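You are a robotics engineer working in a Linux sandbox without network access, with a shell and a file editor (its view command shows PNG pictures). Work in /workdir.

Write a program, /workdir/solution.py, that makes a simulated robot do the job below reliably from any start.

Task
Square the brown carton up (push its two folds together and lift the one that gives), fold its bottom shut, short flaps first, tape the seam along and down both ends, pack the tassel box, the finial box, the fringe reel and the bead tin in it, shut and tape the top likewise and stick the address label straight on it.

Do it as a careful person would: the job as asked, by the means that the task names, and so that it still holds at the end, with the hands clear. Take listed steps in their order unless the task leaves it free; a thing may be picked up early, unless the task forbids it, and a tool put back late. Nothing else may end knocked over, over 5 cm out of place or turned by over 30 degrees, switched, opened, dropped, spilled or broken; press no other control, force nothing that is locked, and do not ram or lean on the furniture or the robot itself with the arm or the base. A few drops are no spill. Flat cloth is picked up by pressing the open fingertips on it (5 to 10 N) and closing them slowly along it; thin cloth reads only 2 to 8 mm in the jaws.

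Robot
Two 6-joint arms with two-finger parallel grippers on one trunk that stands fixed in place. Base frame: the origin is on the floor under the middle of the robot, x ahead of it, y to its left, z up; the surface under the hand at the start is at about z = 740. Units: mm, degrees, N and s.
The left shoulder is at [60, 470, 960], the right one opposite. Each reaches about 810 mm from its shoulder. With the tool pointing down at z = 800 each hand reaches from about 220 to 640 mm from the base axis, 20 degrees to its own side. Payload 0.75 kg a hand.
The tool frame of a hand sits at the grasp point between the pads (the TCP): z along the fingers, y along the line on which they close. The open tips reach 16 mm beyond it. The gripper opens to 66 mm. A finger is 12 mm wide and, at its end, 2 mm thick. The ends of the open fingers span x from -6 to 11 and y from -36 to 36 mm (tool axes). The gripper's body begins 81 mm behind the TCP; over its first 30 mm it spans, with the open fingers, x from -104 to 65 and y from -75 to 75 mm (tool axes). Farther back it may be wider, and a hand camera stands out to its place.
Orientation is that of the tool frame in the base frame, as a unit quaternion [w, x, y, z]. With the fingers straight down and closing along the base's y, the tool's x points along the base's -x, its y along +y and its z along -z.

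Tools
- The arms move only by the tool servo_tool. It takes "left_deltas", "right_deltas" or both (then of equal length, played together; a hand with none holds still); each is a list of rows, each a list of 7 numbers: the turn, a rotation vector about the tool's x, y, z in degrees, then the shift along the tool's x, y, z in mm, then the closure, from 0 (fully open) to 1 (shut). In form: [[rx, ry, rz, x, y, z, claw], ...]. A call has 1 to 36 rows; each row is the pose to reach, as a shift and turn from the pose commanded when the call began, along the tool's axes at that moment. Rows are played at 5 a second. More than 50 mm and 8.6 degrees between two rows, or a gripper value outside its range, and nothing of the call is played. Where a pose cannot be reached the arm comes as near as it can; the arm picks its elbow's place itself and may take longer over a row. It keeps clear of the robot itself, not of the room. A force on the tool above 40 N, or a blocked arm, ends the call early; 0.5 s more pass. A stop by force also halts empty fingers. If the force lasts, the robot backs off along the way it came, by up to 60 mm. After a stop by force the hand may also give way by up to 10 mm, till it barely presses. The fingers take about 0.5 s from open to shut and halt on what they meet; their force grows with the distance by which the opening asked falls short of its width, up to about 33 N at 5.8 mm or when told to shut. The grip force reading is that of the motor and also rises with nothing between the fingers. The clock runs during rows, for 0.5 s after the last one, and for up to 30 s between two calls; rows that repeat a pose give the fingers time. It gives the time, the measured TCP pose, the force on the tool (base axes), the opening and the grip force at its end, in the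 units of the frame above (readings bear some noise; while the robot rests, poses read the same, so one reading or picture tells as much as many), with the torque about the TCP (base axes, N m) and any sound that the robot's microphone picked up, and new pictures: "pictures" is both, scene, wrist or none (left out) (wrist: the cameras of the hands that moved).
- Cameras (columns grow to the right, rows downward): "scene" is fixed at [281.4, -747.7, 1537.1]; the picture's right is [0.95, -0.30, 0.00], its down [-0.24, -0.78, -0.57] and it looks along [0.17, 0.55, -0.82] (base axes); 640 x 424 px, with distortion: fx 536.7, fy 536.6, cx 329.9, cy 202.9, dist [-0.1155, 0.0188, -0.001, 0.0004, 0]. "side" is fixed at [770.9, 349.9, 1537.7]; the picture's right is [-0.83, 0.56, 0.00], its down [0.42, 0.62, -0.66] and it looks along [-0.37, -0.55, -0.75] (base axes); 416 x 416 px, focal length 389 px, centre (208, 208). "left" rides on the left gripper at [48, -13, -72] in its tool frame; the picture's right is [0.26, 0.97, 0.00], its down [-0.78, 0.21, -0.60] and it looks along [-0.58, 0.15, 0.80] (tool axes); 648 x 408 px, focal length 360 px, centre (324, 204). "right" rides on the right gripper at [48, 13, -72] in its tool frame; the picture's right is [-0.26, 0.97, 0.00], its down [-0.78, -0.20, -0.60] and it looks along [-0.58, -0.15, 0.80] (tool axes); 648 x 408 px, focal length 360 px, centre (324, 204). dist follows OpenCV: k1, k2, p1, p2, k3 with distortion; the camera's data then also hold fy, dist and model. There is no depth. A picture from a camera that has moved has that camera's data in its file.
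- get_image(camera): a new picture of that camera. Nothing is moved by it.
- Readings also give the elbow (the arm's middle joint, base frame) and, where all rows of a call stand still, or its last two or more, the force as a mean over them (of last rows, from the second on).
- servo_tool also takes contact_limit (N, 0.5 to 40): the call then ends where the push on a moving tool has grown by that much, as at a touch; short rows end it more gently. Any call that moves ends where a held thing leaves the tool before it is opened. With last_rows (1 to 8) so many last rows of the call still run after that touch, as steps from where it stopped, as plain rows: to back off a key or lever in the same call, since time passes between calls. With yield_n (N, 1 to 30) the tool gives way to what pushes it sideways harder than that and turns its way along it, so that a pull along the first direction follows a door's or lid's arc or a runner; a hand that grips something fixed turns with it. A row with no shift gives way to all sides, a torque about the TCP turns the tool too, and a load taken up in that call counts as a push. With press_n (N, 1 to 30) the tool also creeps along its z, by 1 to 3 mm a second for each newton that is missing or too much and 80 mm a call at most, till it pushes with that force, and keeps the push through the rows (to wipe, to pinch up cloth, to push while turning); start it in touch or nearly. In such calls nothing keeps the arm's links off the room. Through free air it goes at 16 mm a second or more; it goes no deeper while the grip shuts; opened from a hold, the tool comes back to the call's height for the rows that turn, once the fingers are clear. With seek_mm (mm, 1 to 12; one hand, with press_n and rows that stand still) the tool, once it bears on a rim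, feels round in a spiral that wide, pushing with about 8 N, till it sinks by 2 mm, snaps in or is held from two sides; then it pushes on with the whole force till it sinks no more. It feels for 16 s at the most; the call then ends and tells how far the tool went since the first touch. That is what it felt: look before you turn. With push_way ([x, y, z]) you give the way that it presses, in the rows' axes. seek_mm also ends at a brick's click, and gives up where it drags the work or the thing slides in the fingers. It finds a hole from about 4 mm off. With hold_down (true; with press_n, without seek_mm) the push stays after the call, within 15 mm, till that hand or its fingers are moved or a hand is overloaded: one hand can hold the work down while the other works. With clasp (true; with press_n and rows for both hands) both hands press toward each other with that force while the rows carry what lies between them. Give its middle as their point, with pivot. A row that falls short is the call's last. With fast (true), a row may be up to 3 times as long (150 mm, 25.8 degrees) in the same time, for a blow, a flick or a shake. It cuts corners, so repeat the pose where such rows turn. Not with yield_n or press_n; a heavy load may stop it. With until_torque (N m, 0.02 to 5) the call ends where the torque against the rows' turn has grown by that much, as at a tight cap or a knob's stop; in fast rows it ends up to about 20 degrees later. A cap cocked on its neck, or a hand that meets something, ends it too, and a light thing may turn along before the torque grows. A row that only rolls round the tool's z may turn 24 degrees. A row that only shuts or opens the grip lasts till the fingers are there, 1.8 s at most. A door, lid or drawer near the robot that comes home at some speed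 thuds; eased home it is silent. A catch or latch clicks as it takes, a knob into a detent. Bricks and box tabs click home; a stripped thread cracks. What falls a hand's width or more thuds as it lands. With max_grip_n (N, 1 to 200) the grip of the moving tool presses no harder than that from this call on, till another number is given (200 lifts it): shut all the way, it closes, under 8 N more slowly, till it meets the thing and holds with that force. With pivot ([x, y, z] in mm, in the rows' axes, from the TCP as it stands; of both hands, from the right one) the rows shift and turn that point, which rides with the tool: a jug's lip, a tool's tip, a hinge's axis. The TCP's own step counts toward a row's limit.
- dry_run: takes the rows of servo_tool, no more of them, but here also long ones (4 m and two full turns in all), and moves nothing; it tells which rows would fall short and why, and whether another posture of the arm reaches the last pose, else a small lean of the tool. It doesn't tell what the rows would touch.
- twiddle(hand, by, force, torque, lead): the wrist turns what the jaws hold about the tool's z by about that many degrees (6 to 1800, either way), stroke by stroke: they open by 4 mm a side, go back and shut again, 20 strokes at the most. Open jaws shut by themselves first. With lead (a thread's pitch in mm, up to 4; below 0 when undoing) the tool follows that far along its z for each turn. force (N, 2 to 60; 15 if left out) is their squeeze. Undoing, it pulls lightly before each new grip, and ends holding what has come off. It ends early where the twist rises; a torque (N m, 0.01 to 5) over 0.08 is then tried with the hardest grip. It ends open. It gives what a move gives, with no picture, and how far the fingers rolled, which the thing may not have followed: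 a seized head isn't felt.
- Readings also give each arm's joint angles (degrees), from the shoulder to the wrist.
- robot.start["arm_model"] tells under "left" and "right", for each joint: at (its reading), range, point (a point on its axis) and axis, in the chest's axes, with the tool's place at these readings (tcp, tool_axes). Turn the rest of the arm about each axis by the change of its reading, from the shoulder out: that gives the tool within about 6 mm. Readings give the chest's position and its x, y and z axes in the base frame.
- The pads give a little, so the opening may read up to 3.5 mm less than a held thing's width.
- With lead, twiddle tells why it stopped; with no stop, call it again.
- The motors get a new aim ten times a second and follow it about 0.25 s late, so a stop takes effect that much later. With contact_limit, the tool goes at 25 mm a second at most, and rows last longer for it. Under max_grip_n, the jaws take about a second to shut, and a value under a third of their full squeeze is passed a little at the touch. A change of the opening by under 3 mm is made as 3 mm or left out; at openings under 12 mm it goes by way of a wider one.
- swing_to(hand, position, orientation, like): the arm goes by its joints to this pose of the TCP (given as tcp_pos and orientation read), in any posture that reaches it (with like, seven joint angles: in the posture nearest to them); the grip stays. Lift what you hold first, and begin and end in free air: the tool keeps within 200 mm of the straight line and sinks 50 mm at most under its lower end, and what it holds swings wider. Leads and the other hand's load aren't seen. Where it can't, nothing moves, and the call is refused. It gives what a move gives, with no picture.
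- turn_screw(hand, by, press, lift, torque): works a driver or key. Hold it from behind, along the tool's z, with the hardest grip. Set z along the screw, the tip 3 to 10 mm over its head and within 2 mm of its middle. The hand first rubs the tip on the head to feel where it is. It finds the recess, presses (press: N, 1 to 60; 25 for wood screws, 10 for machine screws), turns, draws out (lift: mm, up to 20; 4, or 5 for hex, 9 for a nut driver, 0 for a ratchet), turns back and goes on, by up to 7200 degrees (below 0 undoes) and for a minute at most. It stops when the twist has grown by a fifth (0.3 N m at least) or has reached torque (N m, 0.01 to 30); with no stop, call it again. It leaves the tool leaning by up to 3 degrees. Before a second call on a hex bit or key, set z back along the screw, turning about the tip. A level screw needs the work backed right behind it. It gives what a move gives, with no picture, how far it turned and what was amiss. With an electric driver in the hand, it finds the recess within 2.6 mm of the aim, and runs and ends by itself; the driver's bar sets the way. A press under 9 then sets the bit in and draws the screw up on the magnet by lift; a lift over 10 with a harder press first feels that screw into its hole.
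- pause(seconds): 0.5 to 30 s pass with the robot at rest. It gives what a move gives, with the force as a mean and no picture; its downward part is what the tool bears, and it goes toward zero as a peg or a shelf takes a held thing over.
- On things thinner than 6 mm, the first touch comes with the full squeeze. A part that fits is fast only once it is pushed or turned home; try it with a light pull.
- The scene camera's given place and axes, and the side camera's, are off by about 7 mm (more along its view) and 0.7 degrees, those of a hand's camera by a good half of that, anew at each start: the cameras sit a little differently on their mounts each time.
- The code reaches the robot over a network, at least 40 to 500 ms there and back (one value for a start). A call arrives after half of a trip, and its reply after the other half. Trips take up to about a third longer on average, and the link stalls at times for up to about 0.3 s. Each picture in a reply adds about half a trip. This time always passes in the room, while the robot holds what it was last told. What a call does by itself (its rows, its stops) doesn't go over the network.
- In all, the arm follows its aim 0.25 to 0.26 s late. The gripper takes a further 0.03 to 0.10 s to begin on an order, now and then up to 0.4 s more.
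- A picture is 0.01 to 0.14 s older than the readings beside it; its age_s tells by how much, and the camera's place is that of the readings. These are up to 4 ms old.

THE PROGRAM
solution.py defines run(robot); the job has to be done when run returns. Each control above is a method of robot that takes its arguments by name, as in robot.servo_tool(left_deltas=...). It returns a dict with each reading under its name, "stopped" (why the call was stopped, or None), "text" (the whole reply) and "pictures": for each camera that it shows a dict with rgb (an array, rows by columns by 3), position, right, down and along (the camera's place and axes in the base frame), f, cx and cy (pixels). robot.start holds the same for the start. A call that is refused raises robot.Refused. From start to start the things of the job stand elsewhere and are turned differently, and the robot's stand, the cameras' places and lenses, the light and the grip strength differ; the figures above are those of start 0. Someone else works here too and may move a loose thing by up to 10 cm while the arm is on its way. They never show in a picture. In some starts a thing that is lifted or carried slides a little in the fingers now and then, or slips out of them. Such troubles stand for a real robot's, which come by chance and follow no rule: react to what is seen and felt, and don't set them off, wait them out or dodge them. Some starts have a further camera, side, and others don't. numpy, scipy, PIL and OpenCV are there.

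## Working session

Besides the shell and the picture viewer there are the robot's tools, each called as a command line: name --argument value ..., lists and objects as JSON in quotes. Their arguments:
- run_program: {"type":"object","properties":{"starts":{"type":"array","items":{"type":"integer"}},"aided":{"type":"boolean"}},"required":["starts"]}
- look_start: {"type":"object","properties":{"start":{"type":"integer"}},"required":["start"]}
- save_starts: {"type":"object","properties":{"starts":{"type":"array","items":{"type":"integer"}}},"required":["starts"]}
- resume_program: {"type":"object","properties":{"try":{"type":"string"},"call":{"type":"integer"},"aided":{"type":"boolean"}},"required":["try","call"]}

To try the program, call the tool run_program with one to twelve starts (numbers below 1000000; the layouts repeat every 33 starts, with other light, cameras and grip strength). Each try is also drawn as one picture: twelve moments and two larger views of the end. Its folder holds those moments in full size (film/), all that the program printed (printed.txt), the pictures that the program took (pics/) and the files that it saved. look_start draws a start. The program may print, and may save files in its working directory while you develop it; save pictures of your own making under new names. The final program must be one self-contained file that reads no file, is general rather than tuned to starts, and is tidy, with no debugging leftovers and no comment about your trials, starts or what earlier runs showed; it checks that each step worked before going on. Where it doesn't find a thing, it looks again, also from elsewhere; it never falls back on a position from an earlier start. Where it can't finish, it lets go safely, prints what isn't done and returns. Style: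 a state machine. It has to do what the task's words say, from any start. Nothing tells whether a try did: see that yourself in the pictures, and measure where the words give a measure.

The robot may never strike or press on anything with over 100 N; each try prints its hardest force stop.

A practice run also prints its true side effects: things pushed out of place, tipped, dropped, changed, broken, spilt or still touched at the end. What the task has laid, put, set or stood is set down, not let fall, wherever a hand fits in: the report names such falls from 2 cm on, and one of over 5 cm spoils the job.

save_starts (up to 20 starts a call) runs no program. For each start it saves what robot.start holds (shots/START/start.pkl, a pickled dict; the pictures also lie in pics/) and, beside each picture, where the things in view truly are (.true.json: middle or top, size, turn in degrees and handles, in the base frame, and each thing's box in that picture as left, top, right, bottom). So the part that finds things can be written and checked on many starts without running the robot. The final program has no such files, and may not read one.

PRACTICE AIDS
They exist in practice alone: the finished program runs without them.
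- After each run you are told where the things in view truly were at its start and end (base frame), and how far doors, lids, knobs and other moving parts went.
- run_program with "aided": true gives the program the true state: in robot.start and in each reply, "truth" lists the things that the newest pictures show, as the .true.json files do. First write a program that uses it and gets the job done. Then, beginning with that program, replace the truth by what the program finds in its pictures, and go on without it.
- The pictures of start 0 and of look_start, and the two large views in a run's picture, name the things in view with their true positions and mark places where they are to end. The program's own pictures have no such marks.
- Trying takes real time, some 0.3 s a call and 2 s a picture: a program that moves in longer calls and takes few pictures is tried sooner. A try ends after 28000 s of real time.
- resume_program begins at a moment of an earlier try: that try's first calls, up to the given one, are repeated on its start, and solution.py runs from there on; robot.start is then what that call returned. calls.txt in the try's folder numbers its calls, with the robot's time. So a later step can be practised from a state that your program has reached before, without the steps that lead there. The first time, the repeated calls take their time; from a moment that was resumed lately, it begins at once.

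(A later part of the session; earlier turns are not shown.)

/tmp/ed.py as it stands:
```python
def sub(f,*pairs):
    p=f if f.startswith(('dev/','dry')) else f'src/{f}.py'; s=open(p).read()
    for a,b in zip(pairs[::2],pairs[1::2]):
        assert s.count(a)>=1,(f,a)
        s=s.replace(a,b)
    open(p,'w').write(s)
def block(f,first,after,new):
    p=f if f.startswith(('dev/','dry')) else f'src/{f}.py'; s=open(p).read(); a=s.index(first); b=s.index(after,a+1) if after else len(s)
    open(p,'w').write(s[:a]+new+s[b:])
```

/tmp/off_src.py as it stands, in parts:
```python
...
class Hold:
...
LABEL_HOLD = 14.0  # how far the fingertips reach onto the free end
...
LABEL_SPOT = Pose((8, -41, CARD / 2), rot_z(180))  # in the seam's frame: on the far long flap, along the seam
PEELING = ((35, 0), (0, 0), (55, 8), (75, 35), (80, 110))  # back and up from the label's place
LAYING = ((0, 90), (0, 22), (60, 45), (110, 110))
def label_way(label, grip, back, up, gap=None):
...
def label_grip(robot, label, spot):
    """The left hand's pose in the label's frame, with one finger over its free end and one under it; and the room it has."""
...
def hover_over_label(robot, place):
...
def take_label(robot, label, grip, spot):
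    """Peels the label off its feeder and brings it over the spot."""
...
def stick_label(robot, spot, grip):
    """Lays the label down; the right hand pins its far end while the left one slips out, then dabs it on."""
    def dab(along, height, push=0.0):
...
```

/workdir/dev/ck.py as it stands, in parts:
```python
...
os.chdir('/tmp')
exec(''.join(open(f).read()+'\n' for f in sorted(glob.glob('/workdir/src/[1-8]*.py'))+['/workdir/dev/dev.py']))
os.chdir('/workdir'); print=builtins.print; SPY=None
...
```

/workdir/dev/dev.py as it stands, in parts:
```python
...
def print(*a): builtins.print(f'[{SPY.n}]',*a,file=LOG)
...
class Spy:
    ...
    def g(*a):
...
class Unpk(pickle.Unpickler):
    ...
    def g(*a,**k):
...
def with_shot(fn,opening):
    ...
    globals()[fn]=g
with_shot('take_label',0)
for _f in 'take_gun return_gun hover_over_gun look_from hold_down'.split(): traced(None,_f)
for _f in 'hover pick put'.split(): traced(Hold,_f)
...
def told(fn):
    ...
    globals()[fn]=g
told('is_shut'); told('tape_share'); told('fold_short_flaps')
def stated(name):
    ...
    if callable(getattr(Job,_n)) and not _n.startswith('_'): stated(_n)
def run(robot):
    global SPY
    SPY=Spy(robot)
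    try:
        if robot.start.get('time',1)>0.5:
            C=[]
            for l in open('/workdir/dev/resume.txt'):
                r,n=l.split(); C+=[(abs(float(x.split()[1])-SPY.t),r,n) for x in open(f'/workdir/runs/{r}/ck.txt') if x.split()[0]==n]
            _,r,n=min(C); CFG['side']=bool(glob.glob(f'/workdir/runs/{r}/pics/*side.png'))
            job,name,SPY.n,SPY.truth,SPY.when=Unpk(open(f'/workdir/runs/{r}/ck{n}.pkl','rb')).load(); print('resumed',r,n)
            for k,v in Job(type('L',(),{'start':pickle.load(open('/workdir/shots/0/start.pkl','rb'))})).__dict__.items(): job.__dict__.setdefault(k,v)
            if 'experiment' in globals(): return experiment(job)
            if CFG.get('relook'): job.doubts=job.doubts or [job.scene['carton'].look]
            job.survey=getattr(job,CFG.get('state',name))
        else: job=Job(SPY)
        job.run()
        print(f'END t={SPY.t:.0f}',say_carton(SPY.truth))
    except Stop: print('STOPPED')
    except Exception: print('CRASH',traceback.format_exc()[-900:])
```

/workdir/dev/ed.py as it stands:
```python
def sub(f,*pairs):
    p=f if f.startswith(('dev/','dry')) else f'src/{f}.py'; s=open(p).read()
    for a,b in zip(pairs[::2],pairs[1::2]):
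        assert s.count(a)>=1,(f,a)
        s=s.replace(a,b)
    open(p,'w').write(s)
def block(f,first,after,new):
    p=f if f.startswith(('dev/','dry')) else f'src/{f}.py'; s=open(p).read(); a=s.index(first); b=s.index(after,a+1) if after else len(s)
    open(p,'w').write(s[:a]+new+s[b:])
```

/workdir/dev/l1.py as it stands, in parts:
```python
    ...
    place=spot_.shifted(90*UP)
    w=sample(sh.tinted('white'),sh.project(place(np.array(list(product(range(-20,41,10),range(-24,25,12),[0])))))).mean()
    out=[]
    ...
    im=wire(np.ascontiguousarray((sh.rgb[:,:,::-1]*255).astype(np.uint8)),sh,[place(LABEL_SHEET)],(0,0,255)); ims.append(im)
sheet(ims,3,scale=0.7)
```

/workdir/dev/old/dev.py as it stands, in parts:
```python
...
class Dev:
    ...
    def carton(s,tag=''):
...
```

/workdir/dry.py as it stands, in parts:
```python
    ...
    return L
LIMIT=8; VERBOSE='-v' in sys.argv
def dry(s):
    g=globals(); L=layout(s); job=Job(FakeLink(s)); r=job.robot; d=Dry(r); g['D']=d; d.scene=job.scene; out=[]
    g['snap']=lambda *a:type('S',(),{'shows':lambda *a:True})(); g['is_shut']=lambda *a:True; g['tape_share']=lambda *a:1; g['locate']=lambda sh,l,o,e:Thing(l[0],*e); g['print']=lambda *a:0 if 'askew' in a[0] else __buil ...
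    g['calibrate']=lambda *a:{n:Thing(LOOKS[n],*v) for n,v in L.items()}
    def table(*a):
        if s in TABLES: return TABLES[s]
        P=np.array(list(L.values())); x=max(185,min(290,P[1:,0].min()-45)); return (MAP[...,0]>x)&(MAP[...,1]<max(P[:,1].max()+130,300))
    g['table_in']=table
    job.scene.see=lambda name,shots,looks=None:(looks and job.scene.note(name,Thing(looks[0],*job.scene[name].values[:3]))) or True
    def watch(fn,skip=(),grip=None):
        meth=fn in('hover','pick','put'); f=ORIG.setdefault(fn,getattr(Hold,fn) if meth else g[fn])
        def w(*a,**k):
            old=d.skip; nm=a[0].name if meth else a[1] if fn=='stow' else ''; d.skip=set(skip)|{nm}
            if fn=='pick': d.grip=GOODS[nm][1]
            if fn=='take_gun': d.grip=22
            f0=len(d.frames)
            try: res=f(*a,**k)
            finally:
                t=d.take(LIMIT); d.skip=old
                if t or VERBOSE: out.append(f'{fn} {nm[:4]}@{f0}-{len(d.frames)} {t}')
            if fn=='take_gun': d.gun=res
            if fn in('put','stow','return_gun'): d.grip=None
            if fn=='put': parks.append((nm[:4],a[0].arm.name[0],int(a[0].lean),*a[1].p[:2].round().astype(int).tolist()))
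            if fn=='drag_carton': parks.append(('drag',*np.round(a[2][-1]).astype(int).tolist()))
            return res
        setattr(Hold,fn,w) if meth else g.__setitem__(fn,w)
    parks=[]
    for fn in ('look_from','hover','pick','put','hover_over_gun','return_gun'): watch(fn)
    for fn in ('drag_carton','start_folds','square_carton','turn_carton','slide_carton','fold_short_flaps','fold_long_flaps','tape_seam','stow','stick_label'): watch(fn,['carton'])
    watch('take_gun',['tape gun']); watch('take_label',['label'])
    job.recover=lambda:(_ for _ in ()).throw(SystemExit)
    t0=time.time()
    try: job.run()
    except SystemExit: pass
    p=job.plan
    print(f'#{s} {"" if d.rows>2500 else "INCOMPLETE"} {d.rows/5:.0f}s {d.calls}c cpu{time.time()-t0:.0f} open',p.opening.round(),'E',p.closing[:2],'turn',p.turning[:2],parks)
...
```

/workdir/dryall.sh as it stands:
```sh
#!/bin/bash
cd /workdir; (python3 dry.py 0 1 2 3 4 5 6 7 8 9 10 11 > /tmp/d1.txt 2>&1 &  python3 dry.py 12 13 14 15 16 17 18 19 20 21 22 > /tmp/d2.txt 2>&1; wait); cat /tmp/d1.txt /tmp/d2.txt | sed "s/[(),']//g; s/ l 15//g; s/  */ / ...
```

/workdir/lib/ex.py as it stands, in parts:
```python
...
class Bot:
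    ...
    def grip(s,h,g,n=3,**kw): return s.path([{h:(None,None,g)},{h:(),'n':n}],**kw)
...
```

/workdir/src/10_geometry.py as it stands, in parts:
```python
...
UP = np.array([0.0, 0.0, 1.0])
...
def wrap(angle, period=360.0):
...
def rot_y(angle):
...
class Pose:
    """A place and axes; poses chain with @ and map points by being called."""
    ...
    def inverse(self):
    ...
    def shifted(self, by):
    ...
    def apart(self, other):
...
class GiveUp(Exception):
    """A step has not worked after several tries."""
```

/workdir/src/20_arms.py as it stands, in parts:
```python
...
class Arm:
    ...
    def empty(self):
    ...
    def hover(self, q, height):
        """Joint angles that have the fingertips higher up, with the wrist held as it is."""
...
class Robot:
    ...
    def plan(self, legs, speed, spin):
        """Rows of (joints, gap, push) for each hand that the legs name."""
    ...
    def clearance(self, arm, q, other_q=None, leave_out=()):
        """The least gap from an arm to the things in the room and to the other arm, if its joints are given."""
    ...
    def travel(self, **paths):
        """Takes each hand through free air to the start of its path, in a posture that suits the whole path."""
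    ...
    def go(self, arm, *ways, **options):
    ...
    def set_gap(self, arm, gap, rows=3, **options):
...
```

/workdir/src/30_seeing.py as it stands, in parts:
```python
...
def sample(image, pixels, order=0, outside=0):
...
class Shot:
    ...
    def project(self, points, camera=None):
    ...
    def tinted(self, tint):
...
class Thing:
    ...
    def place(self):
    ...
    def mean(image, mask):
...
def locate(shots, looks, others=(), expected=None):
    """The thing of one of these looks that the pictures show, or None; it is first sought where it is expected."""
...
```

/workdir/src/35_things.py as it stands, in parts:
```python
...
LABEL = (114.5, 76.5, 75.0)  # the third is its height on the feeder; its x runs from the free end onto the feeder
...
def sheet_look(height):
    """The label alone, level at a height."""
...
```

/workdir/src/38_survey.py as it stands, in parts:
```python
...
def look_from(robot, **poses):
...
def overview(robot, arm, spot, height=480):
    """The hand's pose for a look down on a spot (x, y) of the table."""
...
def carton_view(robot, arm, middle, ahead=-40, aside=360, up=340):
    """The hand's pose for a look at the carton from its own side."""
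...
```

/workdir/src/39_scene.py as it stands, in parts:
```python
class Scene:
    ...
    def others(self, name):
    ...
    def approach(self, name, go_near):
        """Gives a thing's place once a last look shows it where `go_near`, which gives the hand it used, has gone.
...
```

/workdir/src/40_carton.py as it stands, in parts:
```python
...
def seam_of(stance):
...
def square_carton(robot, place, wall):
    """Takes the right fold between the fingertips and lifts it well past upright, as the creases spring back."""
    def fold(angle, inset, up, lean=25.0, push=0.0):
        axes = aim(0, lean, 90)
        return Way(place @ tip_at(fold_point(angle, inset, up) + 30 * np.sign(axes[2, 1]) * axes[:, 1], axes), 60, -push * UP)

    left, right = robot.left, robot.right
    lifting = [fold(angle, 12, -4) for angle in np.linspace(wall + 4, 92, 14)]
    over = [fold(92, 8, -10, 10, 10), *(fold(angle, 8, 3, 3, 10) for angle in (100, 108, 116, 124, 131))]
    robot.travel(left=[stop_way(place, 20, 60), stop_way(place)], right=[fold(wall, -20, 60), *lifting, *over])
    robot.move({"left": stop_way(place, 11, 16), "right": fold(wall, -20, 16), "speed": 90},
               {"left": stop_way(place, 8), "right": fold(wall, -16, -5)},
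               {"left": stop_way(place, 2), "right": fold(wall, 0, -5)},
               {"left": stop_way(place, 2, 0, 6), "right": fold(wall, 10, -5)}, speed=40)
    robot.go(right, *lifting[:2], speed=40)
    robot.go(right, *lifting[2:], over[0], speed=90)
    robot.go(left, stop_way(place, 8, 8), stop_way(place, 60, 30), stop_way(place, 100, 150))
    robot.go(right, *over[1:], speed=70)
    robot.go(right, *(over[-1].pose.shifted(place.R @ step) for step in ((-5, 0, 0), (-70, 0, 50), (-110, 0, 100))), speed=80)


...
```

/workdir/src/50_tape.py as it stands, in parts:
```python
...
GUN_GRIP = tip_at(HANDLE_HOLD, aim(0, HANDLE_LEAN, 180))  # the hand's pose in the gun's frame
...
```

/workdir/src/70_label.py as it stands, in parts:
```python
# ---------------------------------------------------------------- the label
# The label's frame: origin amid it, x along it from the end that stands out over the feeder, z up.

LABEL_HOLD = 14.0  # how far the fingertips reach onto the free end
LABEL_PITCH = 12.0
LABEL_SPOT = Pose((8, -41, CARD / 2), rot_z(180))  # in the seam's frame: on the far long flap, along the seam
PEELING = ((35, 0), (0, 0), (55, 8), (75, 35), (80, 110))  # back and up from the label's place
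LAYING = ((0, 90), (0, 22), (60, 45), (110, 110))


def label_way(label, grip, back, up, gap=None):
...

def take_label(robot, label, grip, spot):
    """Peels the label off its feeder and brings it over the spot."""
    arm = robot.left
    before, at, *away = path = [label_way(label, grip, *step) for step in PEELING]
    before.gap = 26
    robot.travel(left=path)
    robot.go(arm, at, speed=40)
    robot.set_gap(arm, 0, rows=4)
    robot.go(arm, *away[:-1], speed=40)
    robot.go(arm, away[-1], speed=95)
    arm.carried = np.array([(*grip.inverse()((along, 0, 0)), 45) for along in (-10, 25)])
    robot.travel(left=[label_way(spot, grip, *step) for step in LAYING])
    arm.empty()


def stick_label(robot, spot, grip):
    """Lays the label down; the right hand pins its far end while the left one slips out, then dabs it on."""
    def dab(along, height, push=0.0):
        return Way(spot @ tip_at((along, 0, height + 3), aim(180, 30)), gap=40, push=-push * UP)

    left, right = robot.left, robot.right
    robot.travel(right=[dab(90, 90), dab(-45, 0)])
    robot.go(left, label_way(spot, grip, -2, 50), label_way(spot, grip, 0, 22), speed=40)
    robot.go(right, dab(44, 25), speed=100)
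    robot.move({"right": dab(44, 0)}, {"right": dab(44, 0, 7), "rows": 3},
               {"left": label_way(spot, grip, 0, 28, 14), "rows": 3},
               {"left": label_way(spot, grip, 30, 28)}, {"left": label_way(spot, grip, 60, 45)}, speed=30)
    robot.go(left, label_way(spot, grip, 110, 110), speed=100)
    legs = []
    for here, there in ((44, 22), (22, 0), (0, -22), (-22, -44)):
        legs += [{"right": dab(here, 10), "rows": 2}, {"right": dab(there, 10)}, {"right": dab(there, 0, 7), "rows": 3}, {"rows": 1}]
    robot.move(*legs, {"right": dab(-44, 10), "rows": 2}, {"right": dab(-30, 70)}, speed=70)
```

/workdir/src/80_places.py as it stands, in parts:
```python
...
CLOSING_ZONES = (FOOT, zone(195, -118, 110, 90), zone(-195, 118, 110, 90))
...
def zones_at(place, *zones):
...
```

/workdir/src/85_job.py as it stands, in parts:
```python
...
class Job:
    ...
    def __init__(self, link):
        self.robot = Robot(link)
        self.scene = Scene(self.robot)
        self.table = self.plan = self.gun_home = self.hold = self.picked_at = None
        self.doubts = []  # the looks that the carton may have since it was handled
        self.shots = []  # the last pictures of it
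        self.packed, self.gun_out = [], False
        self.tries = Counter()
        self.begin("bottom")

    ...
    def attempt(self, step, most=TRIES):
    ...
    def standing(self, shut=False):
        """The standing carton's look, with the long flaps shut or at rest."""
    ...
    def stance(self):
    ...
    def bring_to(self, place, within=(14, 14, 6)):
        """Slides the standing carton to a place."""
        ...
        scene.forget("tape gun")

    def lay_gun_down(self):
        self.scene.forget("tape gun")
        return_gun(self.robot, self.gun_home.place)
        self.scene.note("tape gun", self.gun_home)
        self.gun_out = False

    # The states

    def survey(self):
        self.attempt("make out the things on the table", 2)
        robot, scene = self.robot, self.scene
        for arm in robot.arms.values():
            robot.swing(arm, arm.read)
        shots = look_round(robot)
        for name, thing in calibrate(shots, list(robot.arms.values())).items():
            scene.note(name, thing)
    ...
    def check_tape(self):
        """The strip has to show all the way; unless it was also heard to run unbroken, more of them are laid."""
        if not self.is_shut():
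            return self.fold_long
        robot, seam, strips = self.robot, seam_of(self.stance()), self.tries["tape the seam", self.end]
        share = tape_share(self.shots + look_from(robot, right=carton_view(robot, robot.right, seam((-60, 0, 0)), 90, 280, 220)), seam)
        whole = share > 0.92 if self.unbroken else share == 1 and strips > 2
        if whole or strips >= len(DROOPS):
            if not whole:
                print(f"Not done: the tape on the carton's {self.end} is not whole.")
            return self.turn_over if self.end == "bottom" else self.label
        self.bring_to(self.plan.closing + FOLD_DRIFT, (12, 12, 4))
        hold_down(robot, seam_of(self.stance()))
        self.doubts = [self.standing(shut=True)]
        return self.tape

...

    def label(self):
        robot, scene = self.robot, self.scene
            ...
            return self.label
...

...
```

View /workdir/v/a.png

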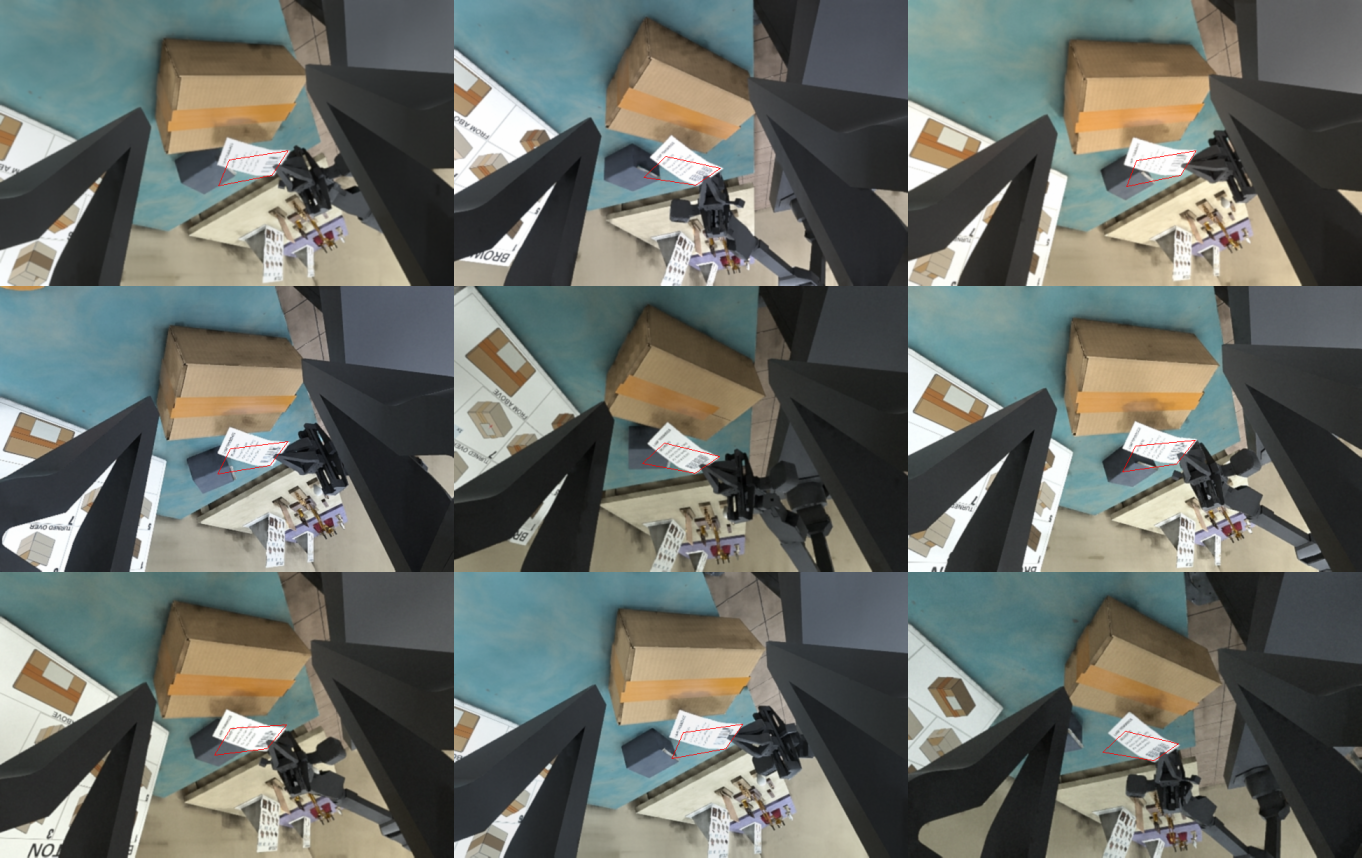

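```bash
cd /workdir; python3 - <<'EOF'
exec(open('dev/ed.py').read())
sub('70_label','LABEL_PITCH = 12.0\n','LABEL_PITCH = 12.0\nLABEL_DROOP = 25.0  # degrees by which it hangs from the fingers\n')
block('70_label','def take_label','def stick_label','''def take_label(robot, label, grip):
    """Peels the label off its feeder."""
    arm = robot.left
    before, at, *away = path = [label_way(label, grip, *step) for step in PEELING]
    before.gap = 26
    robot.travel(left=path)
    robot.go(arm, at, speed=40)
    robot.set_gap(arm, 0, rows=4)
    robot.go(arm, *away[:-1], speed=40)
    robot.go(arm, away[-1], speed=95)
    arm.held, arm.carried = 0.1, np.array([(*grip.inverse()((along, 0, 0)), 45) for along in (-10, 25)])


def show_label(robot, spot, grip):
    """Brings the left hand over the spot; gives the right camera's picture, and whether it has the label in the fingers."""
    robot.travel(left=[label_way(spot, grip, *step) for step in LAYING])
    shot, = look_from(robot, right=carton_view(robot, robot.right, spot.p))
    sheet = spot @ Pose((LABEL_HOLD - LABEL[0] / 2, 0, LAYING[0][1]), rot_y(LABEL_DROOP))
    points = sheet(list(product(range(35, 90, 10), range(-24, 25, 12), [0])))
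    return shot, sample(shot.tinted("white"), shot.project(points)).mean() > 0.5


''')
sub('70_label','''    left, right = robot.left, robot.right
    robot.travel(right=[dab(90, 90), dab(-45, 0)])''','''    left, right = robot.left, robot.right
    left.carried = np.zeros((0, 4))
    robot.travel(right=[dab(90, 90), dab(-45, 0)])''',
'''    robot.go(left, label_way(spot, grip, 110, 110), speed=100)
''','''    left.empty()
    robot.go(left, label_way(spot, grip, 110, 110), speed=100)
''')
block('85_job','    def label(self):','def run(robot)','''    def peel_label(self):
        robot, scene, self.hold = self.robot, self.scene, None
        spot = seam_of(self.stance()) @ LABEL_SPOT
        label = scene.approach("label", lambda place: hover_over_label(robot, place)).shifted(LABEL[2] * UP)
        self.label_grip, ease = label_grip(robot, label, spot)
        aside = self.plan.closing - (0, 50, 0)
        if ease < 9 and self.carton().values[1] > aside[1] + 20 and self.plan.clearance(zones_at(aside, *CLOSING_ZONES)) > 5:
            self.bring_to(aside)
            return self.peel_label
        self.attempt("peel the label off")
        take_label(robot, label, self.label_grip)
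        return self.lay_label

    def lay_label(self):
        self.attempt("stick the label on")
        spot = seam_of(self.stance()) @ LABEL_SPOT
        shot, held = show_label(self.robot, spot, self.label_grip)
        if not held and self.label_left_behind([shot]):
            self.robot.left.empty()
            return self.peel_label
        self.doubts = [self.standing(shut=True)]
        stick_label(self.robot, spot, self.label_grip)
        return self.check_label

    def check_label(self):
        robot, spot = self.robot, seam_of(self.stance()) @ LABEL_SPOT
        self.attempt("find the label")
        expected = (*spot.p[:2], spot.yaw)
        label = locate(self.shots, [sheet_look(spot.p[2])], (), expected)
        label = label or locate(look_from(robot, left=overview(robot, robot.left, spot.p)), [sheet_look(spot.p[2])], (), expected)
        if label and np.linalg.norm(label.values[:2] - spot.p[:2]) < 60:
            askew = abs(wrap(label.values[2] - spot.yaw, 90))
            print("The job is done." if askew < 5 else f"Not done: the label is {askew:.0f} degrees askew.")
            return None
        if self.label_left_behind(look_from(robot, left=overview(robot, robot.left, self.scene["label"].values))):
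            return self.peel_label
        raise GiveUp("the label is neither on the carton nor on its feeder")


''')
sub('85_job','''    # The states
''','''    # The label

    def label_left_behind(self, shots):
        feeder = self.scene["label"]
        label = locate(shots, [feeder.look], self.scene.others("label"), feeder.values)
        return label is not None and label.place.apart(feeder.place)[0] < 20

    # The states
''','else self.label\n','else self.peel_label\n','self.hold = self.picked_at = None','self.hold = self.picked_at = self.label_grip = None')
sub('dev/dev.py',"with_shot('take_label',0)\n","","told('fold_short_flaps')","told('fold_short_flaps'); told('tape_seam'); told('show_label'); told('wall_tilts')")
sub('dry.py',"if fn=='take_gun': d.gun=res","if fn=='take_gun': d.gun=GUN_GRIP\n            if fn=='tape_seam': res=True",
"g['print']=lambda *a:0 if 'askew' in a[0]","g['sample']=SAMPLE; g['print']=lambda *a:0 if 'is done' in a[0]",
"{'shows':lambda *a:True}","{'shows':lambda *a:True,'tinted':lambda *a:None,'project':lambda *a:None}",
"LIMIT=8;","_sample=sample; SAMPLE=lambda im,*a,**k:np.ones(3) if im is None else _sample(im,*a,**k)\nLIMIT=8;",
"for fn in ('look_from',","for fn in ('look_from','show_label',")
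sub('dev/l1.py',"    w=sample(","    w=sample(sh.tinted('white'),sh.project((spot_@Pose((LABEL_HOLD-LABEL[0]/2,0,90),rot_y(LABEL_DROOP)))(list(product(range(35,90,10),range(-24,25,12),[0]))))).mean(); print(s,w,job.label_left_behind([sh]),job.label_left_behind([shots[n]])); continue\n    w=sample(","sheet(ims,3,scale=0.7)","")
EOF
python3 dev/l1.py; cat src/40_carton.py | sed -n 1,240p; time python3 dry.py 18
```

```text
0 1.0 False False
11 0.9333333333333333 False False
18 1.0 False False
19 0.9333333333333333 False False
2 1.0 False False
20 1.0 False False
3 1.0 False False
5 1.0 False False
9 0.9666666666666667 False False
# ---------------------------------------------------------------- handling the carton
# The seam's frame: origin amid the upper opening at the long flaps' hinges, x along the seam, z up.

CLASP = 12.0  # N
CREASE = 9.0  # N at the fingertips that fold a long flap
HOLDING, ASTRIDE = 23.0, 42.0  # N and mm between the fingers that hold both long flaps down
SPRUNG = 50.0  # degrees at which a long flap comes to rest once it has been folded
BOTTOM_SEAM = Pose(-LONG_HINGE * UP, rot_x(180))  # in the carton's frame
CRADLE = 22.0  # degrees from the carton's length at which a hand meets a corner


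def seam_of(stance):
    return Pose(stance[:3] + LONG_HINGE * UP, rot_z(stance[3]))


def raised(way, by):
    return Way(way.pose.shifted(by * UP), gap=way.gap)


def drag_carton(robot, start, stops):
    """Presses on the flat carton and draws it over the table, from its place by these others; turning it takes both hands."""
    def leg(place, height, push=0.0):
        spot = (-200 if turning else (LENGTH - FLAT_LENGTH) / 2, 0, height)
        ways = {"right": Way(on_table(*place) @ tip_at(spot, aim(30 - start[2], 0)), OPENING, -push * UP),
                "left": stop_way(on_table(*place), -30, height - 3, push)}
        return {name: ways[name] for name in HANDS if turning or name == "right"}

    left, end = robot.left, stops[-1]
    q = left.best_track([stop_way(on_table(*start), -30).pose])[0]
    turning = abs(end[2] - start[2]) > 3 and min(left.room(q), robot.clearance(left, q, leave_out=("carton", "table"))) > 5
    robot.travel(**{name: [leg(place, height)[name] for place, height in ((start, 60), (start, 10), (end, 10))] for name in leg(start, 0)})
    robot.move(leg(start, 11), leg(start, 9, 9), *(leg(stop, 9, 9) for stop in stops), leg(end, 14), speed=60, spin=15)
    robot.move(leg(end, 70))


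def stop_way(place, out=0.0, height=0.0, down=0.0, push=0.0):
    """The left hand as a stop at the lying carton's left fold."""
    return Way(tip_at(place((LENGTH / 2 + 2 + out, 0, 3 + height)), aim(-85, 38, -90)), 0, -down * UP - push * place.R[:, 0])


def fold_point(angle, inset, up):
    """A point by the lying carton's right fold, with the wall at an angle."""
    c, s = cos_sin(angle)
    return vec(inset - LENGTH / 2 - WIDTH * c, 0, WIDTH * s + up - 2)


def start_folds(robot, place, wall, force):
    """Pushes the folds together and lifts the right one, till the creases have given.

    Only a push that goes through the creases opens them, so the left fingertip
    stands on the table and the right fingers are rocked as they push.
    """
    def fold(angle, inset=0.0, lean=0.0, push=0.0, up=0.0):
        return Way(place @ tip_at(fold_point(angle, inset - 4, up), aim(0, lean, 90)), 0, push * place.R[:, 0])

    right = robot.right
    rising = [fold(angle, np.interp(angle, (20, 80), (0, 12)), -5, np.interp(angle, (20, 30, 50), (force, 13, 5)), -4)
              for angle in range(22, 83, 5)]
    robot.travel(left=[stop_way(place, 20, 60), stop_way(place)], right=[fold(wall, -20, 5, up=60), fold(wall), *rising])
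    robot.move({"left": stop_way(place, 11, 16), "right": fold(wall, -20, 5, up=16), "speed": 90},
               {"left": stop_way(place, 6), "right": fold(wall, -18, 5)}, {"left": stop_way(place)},
               {"left": stop_way(place, down=12), "rows": 3}, {"right": fold(wall, 4, 6)},
               {"left": stop_way(place, 0, 0, 12, 0.85 * force), "right": fold(wall, 0, 6, force), "rows": 5}, speed=40)
    robot.go(right, fold(wall + 7, 0, 6, force), fold(wall + 11, 0, -11, force), fold(wall + 14, 0, 2, force), speed=30, spin=12)
    robot.move({"right": rising[0]}, {"left": stop_way(place, 0, 0, 12, 4), "right": rising[1]},
               *({"right": way} for way in rising[2:6]), speed=60)
    given = (right.aimed.p - right.pose.p) @ place.R[:, 0] < 15
    back = rising[6:] + rising[:4:-1] if given else rising[4::-1] + [fold(wall)]
    robot.go(right, *(Way(way.pose) for way in back), speed=100)
    robot.move({"left": stop_way(place, 8, 15), "right": Way(right.aimed.shifted(-50 * given * place.R[:, 0] - 10 * place.R[:, 0]))},
               {"left": stop_way(place, 30, 80), "right": Way(fold(wall, -20, up=150).pose)}, speed=100)


def square_carton(robot, place, wall):
    """Takes the right fold between the fingertips and lifts it well past upright, as the creases spring back."""
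    def fold(angle, inset, up, lean=25.0, push=0.0):
        axes = aim(0, lean, 90)
        return Way(place @ tip_at(fold_point(angle, inset, up) + 30 * np.sign(axes[2, 1]) * axes[:, 1], axes), 60, -push * UP)

    left, right = robot.left, robot.right
    lifting = [fold(angle, 12, -4) for angle in np.linspace(wall + 4, 92, 14)]
    over = [fold(92, 8, -10, 10, 10), *(fold(angle, 8, 3, 3, 10) for angle in (100, 108, 116, 124, 131))]
    robot.travel(left=[stop_way(place, 20, 60), stop_way(place)], right=[fold(wall, -20, 60), *lifting, *over])
    robot.move({"left": stop_way(place, 11, 16), "right": fold(wall, -20, 16), "speed": 90},
               {"left": stop_way(place, 8), "right": fold(wall, -16, -5)},
               {"left": stop_way(place, 2), "right": fold(wall, 0, -5)},
               {"left": stop_way(place, 2, 0, 6), "right": fold(wall, 10, -5)}, speed=40)
    robot.go(right, *lifting[:2], speed=40)
    robot.go(right, *lifting[2:], over[0], speed=90)
    robot.go(left, stop_way(place, 8, 8), stop_way(place, 60, 30), stop_way(place, 100, 150))
    robot.go(right, *over[1:], speed=70)
    robot.go(right, *(over[-1].pose.shifted(place.R @ step) for step in ((-5, 0, 0), (-70, 0, 50), (-110, 0, 100))), speed=80)


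def carry_carton(robot, start, end, height, way, styles, force, wide=25.0):
    """Takes the carton between both hands from one stance to the other; each hand holds in the style that suits it."""
    def worth(arm, style):
        track = arm.best_track([way(arm, carton, 0, *style) for carton in (first, *between[::2], last)])
        free = min(robot.clearance(arm, q, leave_out=("carton",)) for q in track)
        measures = vec(arm.track_room(track), 0.7 * free, np.abs(track[:, 4]).min() - 5)
        return min(*measures, 15) + np.minimum(measures, 40).sum() / 100

    def both(carton, push=0.0, out=0.0, **pace):
        poses = {name: way(arm, carton, out, *chosen[name]) for name, arm in robot.arms.items()}
        across = unit(poses["right"]((0, 0, TIP)) - poses["left"]((0, 0, TIP)))
        return {"left": Way(poses["left"], OPENING, push * across), "right": Way(poses["right"], OPENING, -push * across), **pace}

    first, last = pose_of(start), pose_of(end)
    count = int(np.max(np.abs(end - start) / (14, 14, np.inf, 5.5, 5.5))) + 2
    between = [pose_of(vec(x, y, height, yaw, roll)) for x, y, _, yaw, roll in np.linspace(start, end, count)]
    chosen = {name: max(styles, key=lambda style: worth(arm, style)) for name, arm in robot.arms.items()}
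    carrying = [both(carton, force) for carton in between]
    robot.travel(**{name: [leg[name] for leg in (both(first, out=wide), *carrying, both(last))] for name in HANDS})
    robot.move(both(first, speed=40), both(first, force, rows=3), both(between[0], force, speed=80), *carrying[1:],
               both(last.shifted(min(height - end[2], 15) * UP), force, speed=100), both(last, force, speed=30),
               both(last, rows=3), both(last, out=25, speed=50))


def turn_carton(robot, start, end, twists, spot, wide=25.0):
    """Clasps the carton at a spot (y, z) of its end walls, lifts it and turns it about its length.

    Only fingers that are nearly square to the wall bear on their rubber; the twists are about the carton's x.
    """
    def way(arm, carton, out, roll, twist):
        point = (-arm.side * (LENGTH / 2 + CARD + 1 + out), *spot)
        downward = (carton.R @ rot_x(twist))[2, 2]
        return carton @ tip_at(point, rot_x(twist) @ aim(90 - 90 * arm.side, 90 - 12 * downward, roll))

    carry_carton(robot, start, end, 925, way, list(product((0, 180), twists)), CLASP, wide)


def slide_carton(robot, start, end):
    """Cradles two opposite corners of the standing carton between open fingers and slides it over the table."""
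    def way(arm, carton, out, pitch, roll):
        hand = Pose(carton.p + 28 * UP, rot_z(carton.yaw + 90 + 90 * arm.side))
        c, s = cos_sin(CRADLE)
        corner = vec(LENGTH / 2 + CARD, -WIDTH / 2 - CARD, 0)
        point = corner + OPENING / 2 * vec(-s, c, 0) + (out + 6 * cos_sin(pitch)[1]) * heading(-CRADLE)
        return hand @ tip_at(point, aim(180 - CRADLE, 90 - pitch, roll))

    carry_carton(robot, start, end, start[2], way, list(product((15, 24, 32, 38), (0, 180))), 3)


def flap_way(seam, inward, angle, radius, axes, off, gap, push=0.0, along=0.0):
    """Fingertips on the outside of the flap that folds towards the azimuth `inward` of the seam's frame."""
    n = heading(inward)
    hinge = -n * LENGTH / 2 + (SHORT_HINGE - LONG_HINGE) * UP if inward % 180 == 0 else -n * WIDTH / 2
    c, s = cos_sin(angle)
    outward = s * UP - c * n
    point = hinge + radius * (s * n + c * UP) + (CARD + off) * outward + vec(along, 0, 0)
    return Way(seam @ tip_at(point, axes), gap=gap, push=-push * seam.R @ outward)


def fold_short_flaps(robot, seam, limp, across):
    """Bends both short flaps right down inside, so that they spring back to about level; tells whether they gave.

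    A limp carton would shear away between slippery fingers, so these then start square to the flaps, on their rubber.
    The hands only just pass between the long flaps; they keep `across` from the middle.
    """
    def both(angle, off=None, push=1.0):
        lean = np.interp(angle, (0, 57, 90, 170), (92 if limp else 35, 35, 30, 1))
        off = np.interp(angle, (0, 60, 170), (0 if limp else 3, 3, 4)) if off is None else off
        push *= np.interp(angle, (0, 25), (0, 6))
        return {"left": flap_way(seam @ Pose((0, across, 0)), 180, angle, 50, aim(180, lean), off, 60, push),
                "right": flap_way(seam @ Pose((0, across, 0)), 0, angle, 50, aim(0, lean, 180), off, 60, push)}

    above = {name: raised(way, 75) for name, way in both(0, 35).items()}
    down = [both(angle) for angle in (*range(0, 166, 15), 170)]
    robot.travel(**{name: [above[name], *(leg[name] for leg in down)] for name in HANDS})
    robot.move(both(0, 20))
    robot.move(*down, {"rows": 3}, speed=50, spin=20)
    bent = all(arm.lag[2] < 12 for arm in robot.arms.values())
    robot.move(*(both(angle, push=0) for angle in range(150, 59, -15)),
               {name: raised(way, 80) for name, way in both(60).items()}, speed=90)
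    return bent


def long_way(seam, name, angle, radius=62, push=0.0, off=4.0):
    """The left hand works on the far long flap, the right hand on the near one, where it makes room at last."""
    if name == "left":
        return flap_way(seam, 90, angle, radius, aim(152, 50), off, 0, push, 45)
    return flap_way(seam, -90, angle, radius, aim(-50, 55), off, 0, push, np.interp(angle, (50, 90), (45, -5)))


def hold_way(seam, height, gap, push=0.0, across=0.0):
    """The left fingertips astride the seam, on both long flaps."""
    return Way(seam @ tip_at((50, across, height + 7), aim(180, 40)), gap=gap, push=-push * UP)


def fold_long_flaps(robot, seam, rests):
    """Each hand folds a long flap from its angle of rest, while the other one backs the carton up at the wall across.

    The angles of rest are brought up to date. Then the left hand alone holds both flaps down.
    """
    def both(name, angle, off=4.0):
        other = HANDS[name == "left"]
        push = CREASE * np.clip((angle - rests[name]) / 20, 0, 1)
        return {name: long_way(seam, name, angle, 62, push, off), other: long_way(seam, other, 0, -8, push * cos_sin(angle)[0], off)}

    def fold(name):
        robot.move(*(both(name, angle) for angle in (0, 10, 20, 35, 50, 65, 78, 90)), speed=40)
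        if robot.arms[name].lag[2] > 12:
            raise Trouble("a long flap does not fold")
        rests[name] = SPRUNG

    left = robot.left
    above = {name: long_way(seam, name, 0, 125, off=25) for name in HANDS}
    work = [both(name, angle) for name in HANDS for angle in (0, 45, 90)]
    robot.travel(left=[above["left"], *(leg["left"] for leg in work), hold_way(seam, 0, ASTRIDE)],
                 right=[above["right"], *(leg["right"] for leg in work)])
    robot.move(both("left", 0, 15), speed=120)
    fold("left")
    robot.move({"left": long_way(seam, "left", 70, push=4)}, {"left": long_way(seam, "left", 45)},
               {"left": long_way(seam, "left", 15, 50, off=12), "right": long_way(seam, "right", 0, 0, off=15)},
               both("right", 0, 15), speed=90)
    fold("right")
    robot.go(left, long_way(seam, "left", 0, 0, off=15), long_way(seam, "left", 0, 85, off=15), hold_way(seam, 75, OPENING, 0, -12), speed=110)
    robot.go(left, hold_way(seam, 45, OPENING, 0, -10), hold_way(seam, 20, 54, 5, 2), hold_way(seam, 0, ASTRIDE, 10, 9), speed=50)
    right = long_way(seam, "right", 90)
    robot.move({"left": hold_way(seam, 0, ASTRIDE, HOLDING, 9), "right": right, "rows": 4},
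               {"right": Way(right.pose.shifted(seam.R @ vec(-60, 50, 100)))})
    if left.lag[2] > 12:
        raise Trouble("the long flaps do not stay down")


def hold_down(robot, seam):
    """Sets the left fingertips on the carton that is already shut."""
    robot.travel(left=[hold_way(seam, 70, ASTRIDE), hold_way(seam, 0, ASTRIDE)])
    robot.move({"left": hold_way(seam, 0, ASTRIDE)}, {"left": hold_way(seam, 0, ASTRIDE, HOLDING), "rows": 4}, speed=60)


def is_shut(shot, seam):
    """Shut flaps are evenly bright, while those that have sprung up leave a dark gap."""
    face = np.stack(np.meshgrid(np.arange(-105.0, -20, 3), np.arange(-70.0, 70), CARD), -1)[:, :, 0]
    across = np.median(shot.colours(shot.project(seam(face))).mean(2), axis=1)
    across = np.median(sliding_window_view(across, 11), axis=1)
    return across.min() > 0.55 * np.median(across)
#18  707s 255c cpu21 open [ 380. -150.   90.] E [ 382. -152.] turn [ 388. -150.] [('tass', 'l', 15, 408, 318), ('frin', 'l', 15, 530, 270), ('drag', 380, -150, 90)]
      turn_carton @49-53 l.cam/label:6
      take_gun @80-89 r.d405/table:-15
      return_gun @104-114 r.d405/table:-15
      turn_carton @123-125 r.d405/tape gun:8
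      slide_carton @126-128 l.cam/label:3
      take_gun @197-206 r.d405/table:-15
      return_gun @221-231 r.d405/table:-15
real	0m21.060s
user	0m21.567s
sys	0m0.112s
```

```bash
cd /workdir; python3 - <<'EOF'
exec(open('dev/ed.py').read())
sub('dry.py',"    g['calibrate']=","    g['touch_down']=lambda r,a,q:r.go(a,a.hover(q,12))\n    g['calibrate']=","LIMIT=8;","LIMIT=3;")
EOF
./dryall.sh
```

```text
#0 702s 244c cpu22 open [ 370. -210. 104.] E [ 382. -152.] turn [ 378. -170.] [fini 510 165 tass 340 225 frin 565 240 drag 370 -210 104]
#1 708s 244c cpu21 open [ 410. -120. 88.] E [ 382. -152.] turn [ 388. -150.] [fini 450 315 tass 565 342 drag 410 -120 88 frin l 25 455 315]
 return_gun @99-104 r.gun/leaflet:-20
 take_gun @196-200 r.gun/leaflet:-11
 return_gun @215-220 r.gun/leaflet:-20
#2 693s 241c cpu21 open [ 380. -180. 104.] E [ 382. -152.] turn [ 388. -150.] [bead 338 190 fini 438 212 tass 478 292 drag 380 -180 104]
 slide_carton @121-123 l.cam/label:2
#3 699s 248c cpu21 open [ 386. -198. 106.] E [ 382. -152.] turn [ 388. -150.] [tass 395 198 frin 300 242 bead 490 235 fini 572 248]
 slide_carton @125-127 l.cam/label:2
#4 718s 254c cpu24 open [ 370. -230. 101.] E [ 382. -152.] turn [ 368. -210.] [fini 300 155 bead 425 190 tass r 15 300 -30 tass 345 245 drag 370 -230 101]
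 slide_carton @132-134 l.cam/label:2
#5 701s 244c cpu22 open [ 400. -150. 90.] E [ 382. -152.] turn [ 388. -150.] [fini 395 198 frin 470 132 tass 450 270 drag 400 -150 90]
#6 683s 240c cpu20 open [ 409. -126. 107.] E [ 382. -152.] turn [ 388. -150.] [fini 370 202 tass 460 240 frin 558 282]
#7 706s 241c cpu22 open [ 380. -150. 82.] E [ 382. -152.] turn [ 388. -150.] [frin 522 275 tass 588 340 drag 380 -150 82]
#8 696s 244c cpu22 open [ 400. -150. 90.] E [ 382. -152.] turn [ 388. -150.] [fini 350 200 tass 558 225 frin 470 135 drag 400 -150 90]
#9 724s 260c cpu23 open [ 420. -150. 104.] E [ 382. -152.] turn [ 388. -150.] [fini 435 168 frin 338 198 tass 535 188 drag 420 -150 104 bead l 25 480 108]
#10 702s 244c cpu21 open [ 400. -150. 90.] E [ 382. -152.] turn [ 388. -150.] [fini 502 195 tass 542 275 frin 468 112 drag 400 -150 90]
#11 716s 253c cpu22 open [ 370. -180. 96.] E [ 382. -152.] turn [ 388. -150.] [bead 462 130 tass 465 220 frin l 25 570 252 drag 370 -180 96]
#12 686s 235c cpu21 open [ 370. -210. 104.] E [ 382. -152.] turn [ 378. -170.] [fini 342 242 tass 505 170 drag 370 -210 104]
 turn_carton @109-111 l.d405/fringe reel:2
#13 702s 248c cpu21 open [ 370. -170. 91.] E [ 382. -152.] turn [ 388. -150.] [bead 465 128 fini 500 210 frin 578 272 drag 370 -170 91]
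#14 708s 253c cpu22 open [ 370. -200. 99.] E [ 382. -152.] turn [ 378. -160.] [bead 450 150 fini 312 185 tass 392 232 frin 532 185 drag 370 -200 99]
#15 702s 244c cpu21 open [ 370. -180. 96.] E [ 382. -152.] turn [ 388. -150.] [fini 342 198 tass 545 202 frin 480 122 drag 370 -180 96]
#16 713s 245c cpu23 open [ 380. -170. 104.] E [ 382. -152.] turn [ 388. -150.] [fini 330 198 frin 505 228 tass 345 300 drag 380 -170 104]
#17 663s 223c cpu20 open [ 400. -120. 92.] E [ 382. -152.] turn [ 388. -130.] [tass 412 282 drag 400 -120 92]
#18 684s 235c cpu20 open [ 380. -150. 90.] E [ 382. -152.] turn [ 388. -150.] [tass 408 318 frin 530 270 drag 380 -150 90]
#19 665s 233c cpu20 open [ 414. -144. 110.] E [ 382. -152.] turn [ 388. -150.] [tass 395 285 frin 365 195]
 turn_carton @108-110 r.d405/tape gun:0
#20 692s 240c cpu21 open [ 370. -110. 86.] E [ 372. -132.] turn [ 368. -100.] [tass 465 295 frin 572 320 drag 370 -110 86]
 start_folds @34-40 l.d405/label:2
 square_carton @41-48 l.d405/label:2
 turn_carton @113-115 r.d405/tape gun:-1
 slide_carton @116-120 l.cam/label:3
#21 676s 231c cpu21 open [420. -80. 95.] E [ 382. -152.] turn [ 388. -130.] [tass 478 310 frin 580 358 drag 420 -80 95]
 return_gun @95-100 r.gun/leaflet:-35
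 take_gun @183-187 r.gun/leaflet:-32
 return_gun @202-207 r.gun/leaflet:-35
#22 720s 249c cpu22 open [ 370. -180. 96.] E [ 382. -152.] turn [ 388. -150.] [tass 338 202 bead 508 200 fini 422 242 drag 370 -180 96]
 slide_carton @121-123 l.cam/label:2
```

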